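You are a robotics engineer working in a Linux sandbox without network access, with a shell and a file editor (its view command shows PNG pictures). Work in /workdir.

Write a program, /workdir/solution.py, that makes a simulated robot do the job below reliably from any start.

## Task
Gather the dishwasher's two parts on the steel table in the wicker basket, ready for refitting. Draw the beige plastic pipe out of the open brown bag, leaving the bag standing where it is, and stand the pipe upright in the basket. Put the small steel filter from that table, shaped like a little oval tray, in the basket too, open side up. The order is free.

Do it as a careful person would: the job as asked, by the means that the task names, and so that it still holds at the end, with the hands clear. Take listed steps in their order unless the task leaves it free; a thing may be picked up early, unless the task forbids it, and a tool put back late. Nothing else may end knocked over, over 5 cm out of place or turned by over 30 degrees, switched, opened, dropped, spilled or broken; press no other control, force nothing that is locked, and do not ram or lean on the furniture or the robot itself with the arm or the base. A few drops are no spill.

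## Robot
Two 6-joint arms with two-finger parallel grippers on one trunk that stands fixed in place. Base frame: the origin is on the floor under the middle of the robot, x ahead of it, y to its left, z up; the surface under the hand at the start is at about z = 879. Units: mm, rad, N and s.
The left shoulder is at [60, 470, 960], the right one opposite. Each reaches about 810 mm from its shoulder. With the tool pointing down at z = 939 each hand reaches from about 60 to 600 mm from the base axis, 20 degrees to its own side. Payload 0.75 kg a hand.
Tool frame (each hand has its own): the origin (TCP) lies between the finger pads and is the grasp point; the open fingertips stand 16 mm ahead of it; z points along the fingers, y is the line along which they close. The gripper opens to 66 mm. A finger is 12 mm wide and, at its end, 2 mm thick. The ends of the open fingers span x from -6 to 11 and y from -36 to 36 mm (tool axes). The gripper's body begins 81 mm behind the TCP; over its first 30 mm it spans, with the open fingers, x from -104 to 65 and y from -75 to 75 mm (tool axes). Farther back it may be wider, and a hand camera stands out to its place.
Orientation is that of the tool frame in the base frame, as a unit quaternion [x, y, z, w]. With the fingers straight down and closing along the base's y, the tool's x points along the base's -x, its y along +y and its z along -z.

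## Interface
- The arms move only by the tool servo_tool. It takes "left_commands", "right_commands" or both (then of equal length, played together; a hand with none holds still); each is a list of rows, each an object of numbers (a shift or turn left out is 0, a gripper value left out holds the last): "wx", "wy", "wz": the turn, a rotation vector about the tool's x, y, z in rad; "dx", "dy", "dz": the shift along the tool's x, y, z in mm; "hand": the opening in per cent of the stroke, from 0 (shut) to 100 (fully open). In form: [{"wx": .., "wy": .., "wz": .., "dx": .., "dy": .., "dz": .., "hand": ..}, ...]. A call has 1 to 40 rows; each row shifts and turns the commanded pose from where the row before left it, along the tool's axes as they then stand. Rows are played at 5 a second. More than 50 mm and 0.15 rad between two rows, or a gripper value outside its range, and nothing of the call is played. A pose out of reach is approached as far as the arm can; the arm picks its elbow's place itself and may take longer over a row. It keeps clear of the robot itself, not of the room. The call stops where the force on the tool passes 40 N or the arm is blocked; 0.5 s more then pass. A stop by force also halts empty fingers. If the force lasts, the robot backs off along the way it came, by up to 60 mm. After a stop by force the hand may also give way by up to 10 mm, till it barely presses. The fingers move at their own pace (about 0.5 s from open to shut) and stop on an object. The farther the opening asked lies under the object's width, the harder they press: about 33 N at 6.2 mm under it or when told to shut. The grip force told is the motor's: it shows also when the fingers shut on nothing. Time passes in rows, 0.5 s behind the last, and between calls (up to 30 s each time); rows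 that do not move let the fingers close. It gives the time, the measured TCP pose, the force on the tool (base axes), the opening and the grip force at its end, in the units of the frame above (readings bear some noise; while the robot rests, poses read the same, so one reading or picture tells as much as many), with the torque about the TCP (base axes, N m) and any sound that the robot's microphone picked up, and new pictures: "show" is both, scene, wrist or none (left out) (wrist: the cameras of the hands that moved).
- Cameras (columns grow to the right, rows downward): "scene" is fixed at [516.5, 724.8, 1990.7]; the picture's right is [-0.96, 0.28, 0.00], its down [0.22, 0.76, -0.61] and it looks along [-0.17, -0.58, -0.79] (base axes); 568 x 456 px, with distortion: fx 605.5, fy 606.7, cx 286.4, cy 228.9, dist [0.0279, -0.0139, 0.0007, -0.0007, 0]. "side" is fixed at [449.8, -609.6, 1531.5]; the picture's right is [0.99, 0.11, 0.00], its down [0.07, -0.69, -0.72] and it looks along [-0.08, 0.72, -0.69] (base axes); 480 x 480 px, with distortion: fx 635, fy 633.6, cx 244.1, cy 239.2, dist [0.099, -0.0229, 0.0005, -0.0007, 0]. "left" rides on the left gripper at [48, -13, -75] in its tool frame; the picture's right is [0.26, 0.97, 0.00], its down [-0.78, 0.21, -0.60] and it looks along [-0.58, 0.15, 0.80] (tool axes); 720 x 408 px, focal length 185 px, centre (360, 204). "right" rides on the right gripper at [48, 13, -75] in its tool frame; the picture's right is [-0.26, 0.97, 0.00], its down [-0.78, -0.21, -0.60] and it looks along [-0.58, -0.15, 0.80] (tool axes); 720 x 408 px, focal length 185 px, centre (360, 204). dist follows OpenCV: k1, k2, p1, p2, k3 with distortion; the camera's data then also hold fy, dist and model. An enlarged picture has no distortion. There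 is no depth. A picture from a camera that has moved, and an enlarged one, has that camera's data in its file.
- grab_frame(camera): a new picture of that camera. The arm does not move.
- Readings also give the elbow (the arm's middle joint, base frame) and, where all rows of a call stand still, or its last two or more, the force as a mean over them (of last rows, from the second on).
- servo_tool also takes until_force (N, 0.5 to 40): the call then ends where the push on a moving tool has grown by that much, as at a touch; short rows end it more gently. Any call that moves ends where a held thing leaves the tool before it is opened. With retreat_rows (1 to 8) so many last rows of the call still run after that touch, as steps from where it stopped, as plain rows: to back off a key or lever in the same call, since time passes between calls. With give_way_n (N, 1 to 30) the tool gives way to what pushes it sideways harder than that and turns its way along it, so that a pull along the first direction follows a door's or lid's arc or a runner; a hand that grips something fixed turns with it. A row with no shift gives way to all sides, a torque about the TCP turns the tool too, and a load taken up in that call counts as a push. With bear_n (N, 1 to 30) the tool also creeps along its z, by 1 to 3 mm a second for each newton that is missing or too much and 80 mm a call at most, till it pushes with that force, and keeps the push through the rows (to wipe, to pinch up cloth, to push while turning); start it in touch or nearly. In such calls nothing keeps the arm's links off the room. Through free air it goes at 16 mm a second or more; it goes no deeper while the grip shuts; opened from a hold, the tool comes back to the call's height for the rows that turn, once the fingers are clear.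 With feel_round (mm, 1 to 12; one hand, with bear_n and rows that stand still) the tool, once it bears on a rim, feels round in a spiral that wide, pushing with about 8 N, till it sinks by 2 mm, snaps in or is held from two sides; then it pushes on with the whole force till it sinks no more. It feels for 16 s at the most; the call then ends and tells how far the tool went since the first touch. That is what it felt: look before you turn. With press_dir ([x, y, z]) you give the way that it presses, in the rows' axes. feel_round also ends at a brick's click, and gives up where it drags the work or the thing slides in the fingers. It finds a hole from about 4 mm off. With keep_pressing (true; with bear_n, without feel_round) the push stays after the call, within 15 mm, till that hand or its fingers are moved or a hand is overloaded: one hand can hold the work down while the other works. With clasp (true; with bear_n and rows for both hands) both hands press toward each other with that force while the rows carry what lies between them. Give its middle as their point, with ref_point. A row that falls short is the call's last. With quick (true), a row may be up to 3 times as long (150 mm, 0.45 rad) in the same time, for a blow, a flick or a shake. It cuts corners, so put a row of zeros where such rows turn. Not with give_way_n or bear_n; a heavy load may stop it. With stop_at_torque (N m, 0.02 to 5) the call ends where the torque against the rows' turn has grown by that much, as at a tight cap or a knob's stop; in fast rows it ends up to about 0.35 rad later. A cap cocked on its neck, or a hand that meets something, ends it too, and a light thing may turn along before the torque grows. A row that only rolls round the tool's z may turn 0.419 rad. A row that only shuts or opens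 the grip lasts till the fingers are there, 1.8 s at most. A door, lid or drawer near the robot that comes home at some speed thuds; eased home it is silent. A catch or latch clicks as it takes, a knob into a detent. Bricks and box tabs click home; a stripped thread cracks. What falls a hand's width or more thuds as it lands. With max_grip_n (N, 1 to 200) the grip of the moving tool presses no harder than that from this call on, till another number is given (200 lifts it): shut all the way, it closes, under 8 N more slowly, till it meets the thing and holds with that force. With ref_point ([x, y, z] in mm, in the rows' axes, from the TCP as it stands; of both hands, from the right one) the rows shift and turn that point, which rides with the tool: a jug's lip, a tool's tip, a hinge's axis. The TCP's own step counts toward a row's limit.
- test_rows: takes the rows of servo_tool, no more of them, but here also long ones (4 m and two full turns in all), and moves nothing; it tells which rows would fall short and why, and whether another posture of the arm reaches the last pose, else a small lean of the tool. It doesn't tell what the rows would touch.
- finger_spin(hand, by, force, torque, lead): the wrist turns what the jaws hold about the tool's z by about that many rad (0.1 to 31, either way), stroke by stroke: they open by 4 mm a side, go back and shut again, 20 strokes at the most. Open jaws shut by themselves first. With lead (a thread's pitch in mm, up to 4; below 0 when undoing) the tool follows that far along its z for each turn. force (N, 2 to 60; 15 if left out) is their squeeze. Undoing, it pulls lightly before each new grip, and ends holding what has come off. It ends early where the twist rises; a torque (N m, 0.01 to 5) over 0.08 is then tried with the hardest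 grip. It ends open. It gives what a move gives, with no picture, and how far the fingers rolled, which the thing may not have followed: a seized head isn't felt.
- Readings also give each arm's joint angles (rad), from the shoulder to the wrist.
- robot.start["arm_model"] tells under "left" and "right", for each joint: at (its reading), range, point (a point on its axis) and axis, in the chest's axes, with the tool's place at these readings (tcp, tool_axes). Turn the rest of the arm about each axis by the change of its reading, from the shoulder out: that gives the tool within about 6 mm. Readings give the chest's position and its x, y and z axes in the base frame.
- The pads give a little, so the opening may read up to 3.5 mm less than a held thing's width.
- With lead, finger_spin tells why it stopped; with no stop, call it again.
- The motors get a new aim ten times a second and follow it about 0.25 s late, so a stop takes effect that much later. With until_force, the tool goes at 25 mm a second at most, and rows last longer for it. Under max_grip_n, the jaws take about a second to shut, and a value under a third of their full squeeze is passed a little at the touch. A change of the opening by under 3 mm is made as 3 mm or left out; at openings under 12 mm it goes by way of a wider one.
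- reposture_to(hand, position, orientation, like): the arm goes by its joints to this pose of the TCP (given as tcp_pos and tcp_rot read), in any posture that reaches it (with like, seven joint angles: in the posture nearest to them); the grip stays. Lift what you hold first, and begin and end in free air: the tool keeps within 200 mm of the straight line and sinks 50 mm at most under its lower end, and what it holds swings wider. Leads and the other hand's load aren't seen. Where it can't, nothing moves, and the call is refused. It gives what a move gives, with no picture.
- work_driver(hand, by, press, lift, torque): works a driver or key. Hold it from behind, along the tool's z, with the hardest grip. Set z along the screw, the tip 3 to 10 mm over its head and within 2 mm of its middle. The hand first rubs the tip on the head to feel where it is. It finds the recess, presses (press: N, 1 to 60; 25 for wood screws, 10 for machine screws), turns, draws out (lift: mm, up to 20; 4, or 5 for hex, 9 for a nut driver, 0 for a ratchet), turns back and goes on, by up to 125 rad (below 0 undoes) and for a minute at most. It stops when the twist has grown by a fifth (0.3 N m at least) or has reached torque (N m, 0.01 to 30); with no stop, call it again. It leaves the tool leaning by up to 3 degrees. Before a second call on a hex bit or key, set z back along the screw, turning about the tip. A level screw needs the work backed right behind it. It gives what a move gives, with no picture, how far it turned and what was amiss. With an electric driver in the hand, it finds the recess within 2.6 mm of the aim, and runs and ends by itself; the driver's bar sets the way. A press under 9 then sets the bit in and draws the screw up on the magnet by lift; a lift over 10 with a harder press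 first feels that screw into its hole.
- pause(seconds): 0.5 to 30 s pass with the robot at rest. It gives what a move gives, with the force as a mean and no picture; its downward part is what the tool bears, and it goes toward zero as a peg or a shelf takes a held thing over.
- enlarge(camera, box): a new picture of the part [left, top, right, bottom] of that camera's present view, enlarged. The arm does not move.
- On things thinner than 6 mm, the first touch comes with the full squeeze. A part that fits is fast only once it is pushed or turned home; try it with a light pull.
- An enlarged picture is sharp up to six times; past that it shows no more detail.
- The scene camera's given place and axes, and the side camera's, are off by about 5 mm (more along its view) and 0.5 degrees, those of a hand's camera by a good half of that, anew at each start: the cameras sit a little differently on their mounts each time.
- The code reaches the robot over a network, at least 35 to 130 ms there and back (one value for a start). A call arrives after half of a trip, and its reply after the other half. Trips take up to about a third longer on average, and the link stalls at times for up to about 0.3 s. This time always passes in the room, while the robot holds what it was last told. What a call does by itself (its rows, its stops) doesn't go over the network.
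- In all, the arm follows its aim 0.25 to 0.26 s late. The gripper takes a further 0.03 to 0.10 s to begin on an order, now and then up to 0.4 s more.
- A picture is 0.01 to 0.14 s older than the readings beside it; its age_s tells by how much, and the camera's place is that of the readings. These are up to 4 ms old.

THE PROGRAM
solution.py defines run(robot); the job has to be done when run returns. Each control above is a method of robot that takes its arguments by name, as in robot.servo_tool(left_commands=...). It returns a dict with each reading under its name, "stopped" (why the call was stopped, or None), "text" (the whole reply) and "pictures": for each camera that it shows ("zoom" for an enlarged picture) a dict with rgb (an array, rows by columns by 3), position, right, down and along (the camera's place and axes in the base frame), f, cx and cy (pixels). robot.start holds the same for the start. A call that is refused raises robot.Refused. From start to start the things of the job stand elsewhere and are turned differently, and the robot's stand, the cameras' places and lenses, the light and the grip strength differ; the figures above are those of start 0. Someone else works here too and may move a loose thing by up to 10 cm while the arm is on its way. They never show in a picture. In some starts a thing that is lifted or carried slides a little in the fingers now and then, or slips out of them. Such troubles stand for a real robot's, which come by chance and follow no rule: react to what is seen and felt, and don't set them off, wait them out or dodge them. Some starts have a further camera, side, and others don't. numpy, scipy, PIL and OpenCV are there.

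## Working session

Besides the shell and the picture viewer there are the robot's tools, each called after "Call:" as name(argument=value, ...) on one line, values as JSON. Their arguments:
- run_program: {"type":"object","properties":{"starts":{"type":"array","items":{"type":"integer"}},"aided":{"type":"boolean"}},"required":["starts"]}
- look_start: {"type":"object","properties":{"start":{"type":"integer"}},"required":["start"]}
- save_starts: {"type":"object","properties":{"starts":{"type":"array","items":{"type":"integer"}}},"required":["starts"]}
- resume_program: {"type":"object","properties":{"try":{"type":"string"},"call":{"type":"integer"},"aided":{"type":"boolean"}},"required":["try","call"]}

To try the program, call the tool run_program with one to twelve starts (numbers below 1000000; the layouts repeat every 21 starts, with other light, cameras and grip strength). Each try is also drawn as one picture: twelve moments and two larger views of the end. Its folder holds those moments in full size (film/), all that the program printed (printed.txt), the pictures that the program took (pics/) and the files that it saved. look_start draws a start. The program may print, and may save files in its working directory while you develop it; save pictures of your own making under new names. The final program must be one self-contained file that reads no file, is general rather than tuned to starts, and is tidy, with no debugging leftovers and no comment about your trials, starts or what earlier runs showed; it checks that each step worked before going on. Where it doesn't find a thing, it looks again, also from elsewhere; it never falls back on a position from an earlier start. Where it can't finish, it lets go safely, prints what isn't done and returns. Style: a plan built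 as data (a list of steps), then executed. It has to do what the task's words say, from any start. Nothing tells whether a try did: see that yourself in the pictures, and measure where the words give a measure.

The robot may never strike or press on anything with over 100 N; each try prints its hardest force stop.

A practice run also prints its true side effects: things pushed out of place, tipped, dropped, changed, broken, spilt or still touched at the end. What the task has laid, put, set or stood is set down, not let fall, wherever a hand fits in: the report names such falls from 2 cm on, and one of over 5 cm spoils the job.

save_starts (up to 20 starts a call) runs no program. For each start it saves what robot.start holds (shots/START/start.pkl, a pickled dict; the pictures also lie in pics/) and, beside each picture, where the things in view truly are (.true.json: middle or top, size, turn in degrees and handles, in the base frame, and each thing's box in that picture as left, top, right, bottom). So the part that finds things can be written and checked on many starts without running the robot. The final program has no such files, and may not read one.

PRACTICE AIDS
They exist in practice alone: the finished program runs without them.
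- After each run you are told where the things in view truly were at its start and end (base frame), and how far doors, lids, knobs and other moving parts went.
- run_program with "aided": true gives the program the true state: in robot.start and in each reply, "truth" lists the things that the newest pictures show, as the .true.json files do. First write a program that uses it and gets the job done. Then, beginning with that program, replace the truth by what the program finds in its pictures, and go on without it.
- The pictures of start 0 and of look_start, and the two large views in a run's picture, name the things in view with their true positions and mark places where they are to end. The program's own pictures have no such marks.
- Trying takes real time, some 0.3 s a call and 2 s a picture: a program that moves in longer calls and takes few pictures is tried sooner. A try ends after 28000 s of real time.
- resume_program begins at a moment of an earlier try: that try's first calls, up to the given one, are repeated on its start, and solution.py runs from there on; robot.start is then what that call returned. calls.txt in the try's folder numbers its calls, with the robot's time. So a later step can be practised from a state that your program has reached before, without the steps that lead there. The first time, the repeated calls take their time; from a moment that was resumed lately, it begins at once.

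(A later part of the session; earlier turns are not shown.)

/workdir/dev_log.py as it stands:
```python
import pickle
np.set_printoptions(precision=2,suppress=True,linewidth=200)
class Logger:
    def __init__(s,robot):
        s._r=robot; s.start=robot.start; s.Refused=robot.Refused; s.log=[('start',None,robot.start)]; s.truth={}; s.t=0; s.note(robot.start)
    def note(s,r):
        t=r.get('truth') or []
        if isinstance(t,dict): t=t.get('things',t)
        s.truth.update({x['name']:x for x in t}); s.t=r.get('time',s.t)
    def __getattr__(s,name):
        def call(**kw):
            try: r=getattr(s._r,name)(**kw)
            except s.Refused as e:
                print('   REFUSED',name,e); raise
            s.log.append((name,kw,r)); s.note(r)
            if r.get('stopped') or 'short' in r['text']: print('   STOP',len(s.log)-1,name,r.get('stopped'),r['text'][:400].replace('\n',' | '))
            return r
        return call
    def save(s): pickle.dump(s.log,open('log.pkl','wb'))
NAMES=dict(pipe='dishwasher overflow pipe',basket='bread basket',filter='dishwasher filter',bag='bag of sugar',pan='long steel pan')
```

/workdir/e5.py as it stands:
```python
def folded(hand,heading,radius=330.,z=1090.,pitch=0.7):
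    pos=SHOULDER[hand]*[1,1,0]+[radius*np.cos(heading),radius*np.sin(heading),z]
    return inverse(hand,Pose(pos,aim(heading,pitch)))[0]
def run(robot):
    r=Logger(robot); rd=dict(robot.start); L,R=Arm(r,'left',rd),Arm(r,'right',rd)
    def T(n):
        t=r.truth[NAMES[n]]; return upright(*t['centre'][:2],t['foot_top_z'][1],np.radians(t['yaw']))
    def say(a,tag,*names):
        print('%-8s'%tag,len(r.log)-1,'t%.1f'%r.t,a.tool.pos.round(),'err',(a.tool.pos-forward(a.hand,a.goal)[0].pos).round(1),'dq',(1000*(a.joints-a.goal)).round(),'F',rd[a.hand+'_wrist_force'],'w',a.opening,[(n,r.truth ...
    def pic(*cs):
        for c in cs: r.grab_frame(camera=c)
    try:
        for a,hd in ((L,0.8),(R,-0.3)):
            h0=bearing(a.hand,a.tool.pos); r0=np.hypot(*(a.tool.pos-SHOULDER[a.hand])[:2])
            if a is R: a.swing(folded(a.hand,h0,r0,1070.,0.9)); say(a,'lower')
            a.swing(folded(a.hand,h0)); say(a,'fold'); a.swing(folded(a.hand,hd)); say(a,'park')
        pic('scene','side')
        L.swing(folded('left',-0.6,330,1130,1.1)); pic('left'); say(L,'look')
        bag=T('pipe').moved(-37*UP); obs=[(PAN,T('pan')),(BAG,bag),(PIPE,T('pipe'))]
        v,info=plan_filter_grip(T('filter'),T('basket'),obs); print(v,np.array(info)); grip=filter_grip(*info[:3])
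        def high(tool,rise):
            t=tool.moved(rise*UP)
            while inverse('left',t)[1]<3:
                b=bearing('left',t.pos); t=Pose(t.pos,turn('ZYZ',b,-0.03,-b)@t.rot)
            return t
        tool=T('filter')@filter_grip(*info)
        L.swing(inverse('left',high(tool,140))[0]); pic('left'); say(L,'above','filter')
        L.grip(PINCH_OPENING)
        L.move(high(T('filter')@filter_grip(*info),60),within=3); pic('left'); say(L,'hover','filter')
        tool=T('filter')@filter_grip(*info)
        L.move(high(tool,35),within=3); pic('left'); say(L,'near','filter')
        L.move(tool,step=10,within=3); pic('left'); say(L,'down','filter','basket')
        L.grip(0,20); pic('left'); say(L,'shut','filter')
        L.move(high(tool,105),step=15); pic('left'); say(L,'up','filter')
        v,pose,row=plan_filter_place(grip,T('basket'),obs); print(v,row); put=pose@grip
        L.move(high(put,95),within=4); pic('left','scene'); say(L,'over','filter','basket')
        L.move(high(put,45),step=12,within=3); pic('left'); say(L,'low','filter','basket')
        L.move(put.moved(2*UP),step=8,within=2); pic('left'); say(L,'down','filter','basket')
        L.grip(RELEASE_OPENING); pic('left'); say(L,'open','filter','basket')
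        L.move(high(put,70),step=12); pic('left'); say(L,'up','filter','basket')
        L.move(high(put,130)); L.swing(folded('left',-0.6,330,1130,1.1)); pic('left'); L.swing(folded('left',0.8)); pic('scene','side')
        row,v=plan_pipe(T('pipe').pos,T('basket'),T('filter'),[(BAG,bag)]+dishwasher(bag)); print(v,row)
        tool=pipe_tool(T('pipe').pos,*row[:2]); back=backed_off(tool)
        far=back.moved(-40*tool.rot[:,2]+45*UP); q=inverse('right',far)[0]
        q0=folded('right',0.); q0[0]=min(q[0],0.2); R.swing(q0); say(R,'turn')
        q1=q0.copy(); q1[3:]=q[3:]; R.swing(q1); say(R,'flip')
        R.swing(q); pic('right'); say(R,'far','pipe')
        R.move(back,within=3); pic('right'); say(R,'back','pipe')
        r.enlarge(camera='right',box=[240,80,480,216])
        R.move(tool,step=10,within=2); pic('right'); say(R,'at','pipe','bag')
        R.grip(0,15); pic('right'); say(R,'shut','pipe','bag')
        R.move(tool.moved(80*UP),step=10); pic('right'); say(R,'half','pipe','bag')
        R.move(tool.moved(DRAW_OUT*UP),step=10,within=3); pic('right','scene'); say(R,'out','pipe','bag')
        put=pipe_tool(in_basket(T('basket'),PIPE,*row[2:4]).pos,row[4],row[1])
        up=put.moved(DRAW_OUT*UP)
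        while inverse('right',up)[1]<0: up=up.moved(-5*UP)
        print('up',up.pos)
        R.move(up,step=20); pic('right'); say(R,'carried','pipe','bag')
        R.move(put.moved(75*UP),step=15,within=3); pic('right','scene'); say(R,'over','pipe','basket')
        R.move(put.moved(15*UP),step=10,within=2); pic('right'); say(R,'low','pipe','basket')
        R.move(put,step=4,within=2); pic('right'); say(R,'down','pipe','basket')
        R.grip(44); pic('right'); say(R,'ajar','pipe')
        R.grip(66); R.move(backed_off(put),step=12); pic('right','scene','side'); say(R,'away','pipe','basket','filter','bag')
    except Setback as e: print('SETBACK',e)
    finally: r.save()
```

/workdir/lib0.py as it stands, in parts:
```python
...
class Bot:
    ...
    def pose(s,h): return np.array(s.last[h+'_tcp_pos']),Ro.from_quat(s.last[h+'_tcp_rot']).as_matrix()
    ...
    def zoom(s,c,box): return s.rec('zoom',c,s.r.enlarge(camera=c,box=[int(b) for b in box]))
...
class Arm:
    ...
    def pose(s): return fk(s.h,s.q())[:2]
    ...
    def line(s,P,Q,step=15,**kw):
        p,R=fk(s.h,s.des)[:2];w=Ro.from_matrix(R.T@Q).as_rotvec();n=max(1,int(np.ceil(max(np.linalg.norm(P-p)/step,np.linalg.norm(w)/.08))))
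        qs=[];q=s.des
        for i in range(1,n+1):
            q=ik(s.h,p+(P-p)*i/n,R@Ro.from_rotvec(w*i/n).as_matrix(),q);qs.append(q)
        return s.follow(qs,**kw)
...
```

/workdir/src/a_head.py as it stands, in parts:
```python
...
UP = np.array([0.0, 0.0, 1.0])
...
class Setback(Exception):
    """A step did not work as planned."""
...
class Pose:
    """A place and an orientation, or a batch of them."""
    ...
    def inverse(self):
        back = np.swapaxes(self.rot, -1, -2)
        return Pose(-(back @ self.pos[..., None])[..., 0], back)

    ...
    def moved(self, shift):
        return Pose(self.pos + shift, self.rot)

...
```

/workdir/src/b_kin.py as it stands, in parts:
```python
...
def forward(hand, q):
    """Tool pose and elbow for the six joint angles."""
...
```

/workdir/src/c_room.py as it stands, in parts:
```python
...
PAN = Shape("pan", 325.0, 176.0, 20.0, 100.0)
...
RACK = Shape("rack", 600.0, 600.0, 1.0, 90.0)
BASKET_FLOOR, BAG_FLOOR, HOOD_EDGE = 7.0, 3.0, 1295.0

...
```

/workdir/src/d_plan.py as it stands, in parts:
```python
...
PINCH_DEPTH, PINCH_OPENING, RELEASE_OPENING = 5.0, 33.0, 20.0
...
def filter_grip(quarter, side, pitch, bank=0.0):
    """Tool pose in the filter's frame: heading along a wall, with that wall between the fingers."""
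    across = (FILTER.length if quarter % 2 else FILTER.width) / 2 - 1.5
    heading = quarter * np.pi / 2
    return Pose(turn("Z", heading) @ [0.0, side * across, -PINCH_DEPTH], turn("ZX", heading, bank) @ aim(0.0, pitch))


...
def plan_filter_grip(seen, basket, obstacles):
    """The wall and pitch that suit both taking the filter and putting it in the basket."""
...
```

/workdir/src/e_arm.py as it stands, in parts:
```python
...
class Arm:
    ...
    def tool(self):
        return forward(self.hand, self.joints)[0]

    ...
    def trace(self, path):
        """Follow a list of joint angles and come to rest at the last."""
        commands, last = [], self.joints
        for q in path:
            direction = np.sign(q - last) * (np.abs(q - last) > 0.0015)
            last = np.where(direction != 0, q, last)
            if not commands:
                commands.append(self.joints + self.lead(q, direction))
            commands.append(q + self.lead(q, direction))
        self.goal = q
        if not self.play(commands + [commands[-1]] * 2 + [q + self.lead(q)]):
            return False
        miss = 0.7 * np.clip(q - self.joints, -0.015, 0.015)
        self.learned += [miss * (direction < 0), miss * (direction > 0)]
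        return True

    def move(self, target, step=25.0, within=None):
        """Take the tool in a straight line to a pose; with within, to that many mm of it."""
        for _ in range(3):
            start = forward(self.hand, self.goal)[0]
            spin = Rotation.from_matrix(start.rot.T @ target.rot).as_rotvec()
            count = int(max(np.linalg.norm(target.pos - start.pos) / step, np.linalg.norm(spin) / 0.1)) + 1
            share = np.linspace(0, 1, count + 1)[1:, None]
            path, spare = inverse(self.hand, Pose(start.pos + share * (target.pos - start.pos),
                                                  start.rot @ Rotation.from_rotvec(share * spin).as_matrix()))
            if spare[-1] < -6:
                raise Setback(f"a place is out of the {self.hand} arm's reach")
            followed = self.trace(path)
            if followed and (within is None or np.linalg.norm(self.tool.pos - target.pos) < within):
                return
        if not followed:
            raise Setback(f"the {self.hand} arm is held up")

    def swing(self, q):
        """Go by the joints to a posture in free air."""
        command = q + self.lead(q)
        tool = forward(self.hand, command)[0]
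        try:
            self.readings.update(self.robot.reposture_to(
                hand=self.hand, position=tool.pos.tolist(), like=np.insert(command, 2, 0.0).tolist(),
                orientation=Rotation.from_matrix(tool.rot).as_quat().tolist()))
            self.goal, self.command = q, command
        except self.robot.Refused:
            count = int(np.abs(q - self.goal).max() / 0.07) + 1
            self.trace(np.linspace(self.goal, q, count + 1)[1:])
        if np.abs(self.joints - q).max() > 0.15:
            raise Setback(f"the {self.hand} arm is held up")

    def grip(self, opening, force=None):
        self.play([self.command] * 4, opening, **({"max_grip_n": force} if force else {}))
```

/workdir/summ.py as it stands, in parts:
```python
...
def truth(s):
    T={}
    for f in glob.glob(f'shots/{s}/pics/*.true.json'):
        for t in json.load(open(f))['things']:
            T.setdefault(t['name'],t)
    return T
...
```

```bash
cd /workdir && python - <<'E'
p='/workdir/src/e_arm.py'; s=open(p).read()
a=s.index("    def move(self"); b=s.index("    def swing(self")
s=s[:a]+'''    def line(self, target, step):
        """Joint angles along the straight line to a pose of the tool."""
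        start = forward(self.hand, self.goal)[0]
        spin = Rotation.from_matrix(start.rot.T @ target.rot).as_rotvec()
        count = int(max(np.linalg.norm(target.pos - start.pos) / step, np.linalg.norm(spin) / 0.1)) + 1
        share = np.linspace(0, 1, count + 1)[1:, None]
        path, spare = inverse(self.hand, Pose(start.pos + share * (target.pos - start.pos),
                                              start.rot @ Rotation.from_rotvec(share * spin).as_matrix()))
        if spare[-1] < -6:
            raise Setback(f"a place is out of the {self.hand} arm's reach")
        return path

    def move(self, target, step=25.0, within=8.0):
        """Take the tool to a pose. Friction alone can set off a force stop, so go on while there is headway."""
        nearest, fruitless, arrivals = np.inf, 0, 0
        while fruitless < 4:
            followed = self.trace(self.line(target, step))
            off = self.tool.inverse() @ target
            miss = max(np.linalg.norm(off.pos), 50 * Rotation.from_matrix(off.rot).magnitude())
            arrivals += followed
            if miss < within or (miss < 12 and (arrivals >= 3 or fruitless >= 2)):
                return
            fruitless = 0 if miss < nearest - 2 else fruitless + 1
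            nearest, step = min(nearest, miss), min(step, 8.0)
        raise Setback(f"the {self.hand} arm is held up")

'''+s[b:]
s=s.replace('''        self.learned += [miss * (direction < 0), miss * (direction > 0)]
''','''        self.learned = 0.8 * self.learned + [miss * (direction < 0), miss * (direction > 0)]
''')
open(p,'w').write(s)
p='/workdir/src/c_room.py'; s=open(p).read()
s=s.replace("BASKET_FLOOR, BAG_FLOOR, HOOD_EDGE = 7.0,","BASKET_FLOOR, BAG_FLOOR, HOOD_EDGE = 4.0,")
open(p,'w').write(s)
p='/workdir/e5.py'; s=open(p).read()
s=s.replace("""        pic('scene','side')
        L.swing(folded('left',-0.6""","""        pic('scene','side')
        for n in ('filter','pipe','basket'): zoom('scene',T(n).pos-20*UP,{'filter':90,'pipe':110,'basket':170}[n])
        L.swing(folded('left',-0.6""")
s=s.replace("""    try:
        for a,hd""","""    def zoom(c,P,rad):
        cam=robot.start['pictures'][c]; d=P-cam['position']; z=d@cam['along']; u=np.array([d@cam['right'],d@cam['down']])/z*cam['f']+[cam['cx'],cam['cy']]; k=rad*cam['f']/z
        H,W=cam['rgb'].shape[:2]
        try: r.enlarge(camera=c,box=[int(x) for x in (max(0,u[0]-k),max(0,u[1]-k),min(W,u[0]+k),min(H,u[1]+k))])
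        except robot.Refused: pass
    try:
        for a,hd""")
s=s.replace("pic('right','scene'); say(R,'out','pipe','bag')","pic('right','scene'); zoom('scene',T('pipe').pos-86*UP,110); say(R,'out','pipe','bag')")
s=s.replace("        r.enlarge(camera='right',box=[240,80,480,216])\n","")
s=s.replace("R.move(tool.moved(80*UP),step=10); pic('right'); say(R,'half','pipe','bag')\n        ","")
s=s.replace("L.move(tool,step=10,within=3); pic('left');","L.move(tool,step=10,within=3);").replace("L.grip(0,20); pic('left');","L.grip(0,20);").replace("within=2); pic('left'); say(L,'down'","within=3); say(L,'down'").replace("L.grip(RELEASE_OPENING); pic('left');","L.grip(RELEASE_OPENING);")
s=s.replace("within=2); pic('right'); say(R,'down'","within=3); say(R,'down'").replace("within=2)","within=3)")
s=s.replace("        tool=T('filter')@filter_grip(*info)\n        L.move(high(tool,35)","        v,info=plan_filter_grip(T('filter'),T('basket'),obs); print(v,np.array(info)); grip=filter_grip(*info[:3]); tool=T('filter')@filter_grip(*info)\n        L.move(high(tool,70)); L.move(high(tool,35)")
s=s.replace("bag=T('pipe').moved(-37*UP); obs=[(PAN,T('pan'))","r.truth.setdefault(NAMES['pan'],dict(centre=[550,468],foot_top_z=[879,979],yaw=0)); bag=T('pipe').moved(-37*UP); obs=[(PAN,T('pan'))")
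open(p,'w').write(s)
E
cat src/a_head.py src/b_kin.py src/c_room.py src/d_plan.py src/e_arm.py dev_log.py e5.py > solution.py
```

```text
(no output)
```

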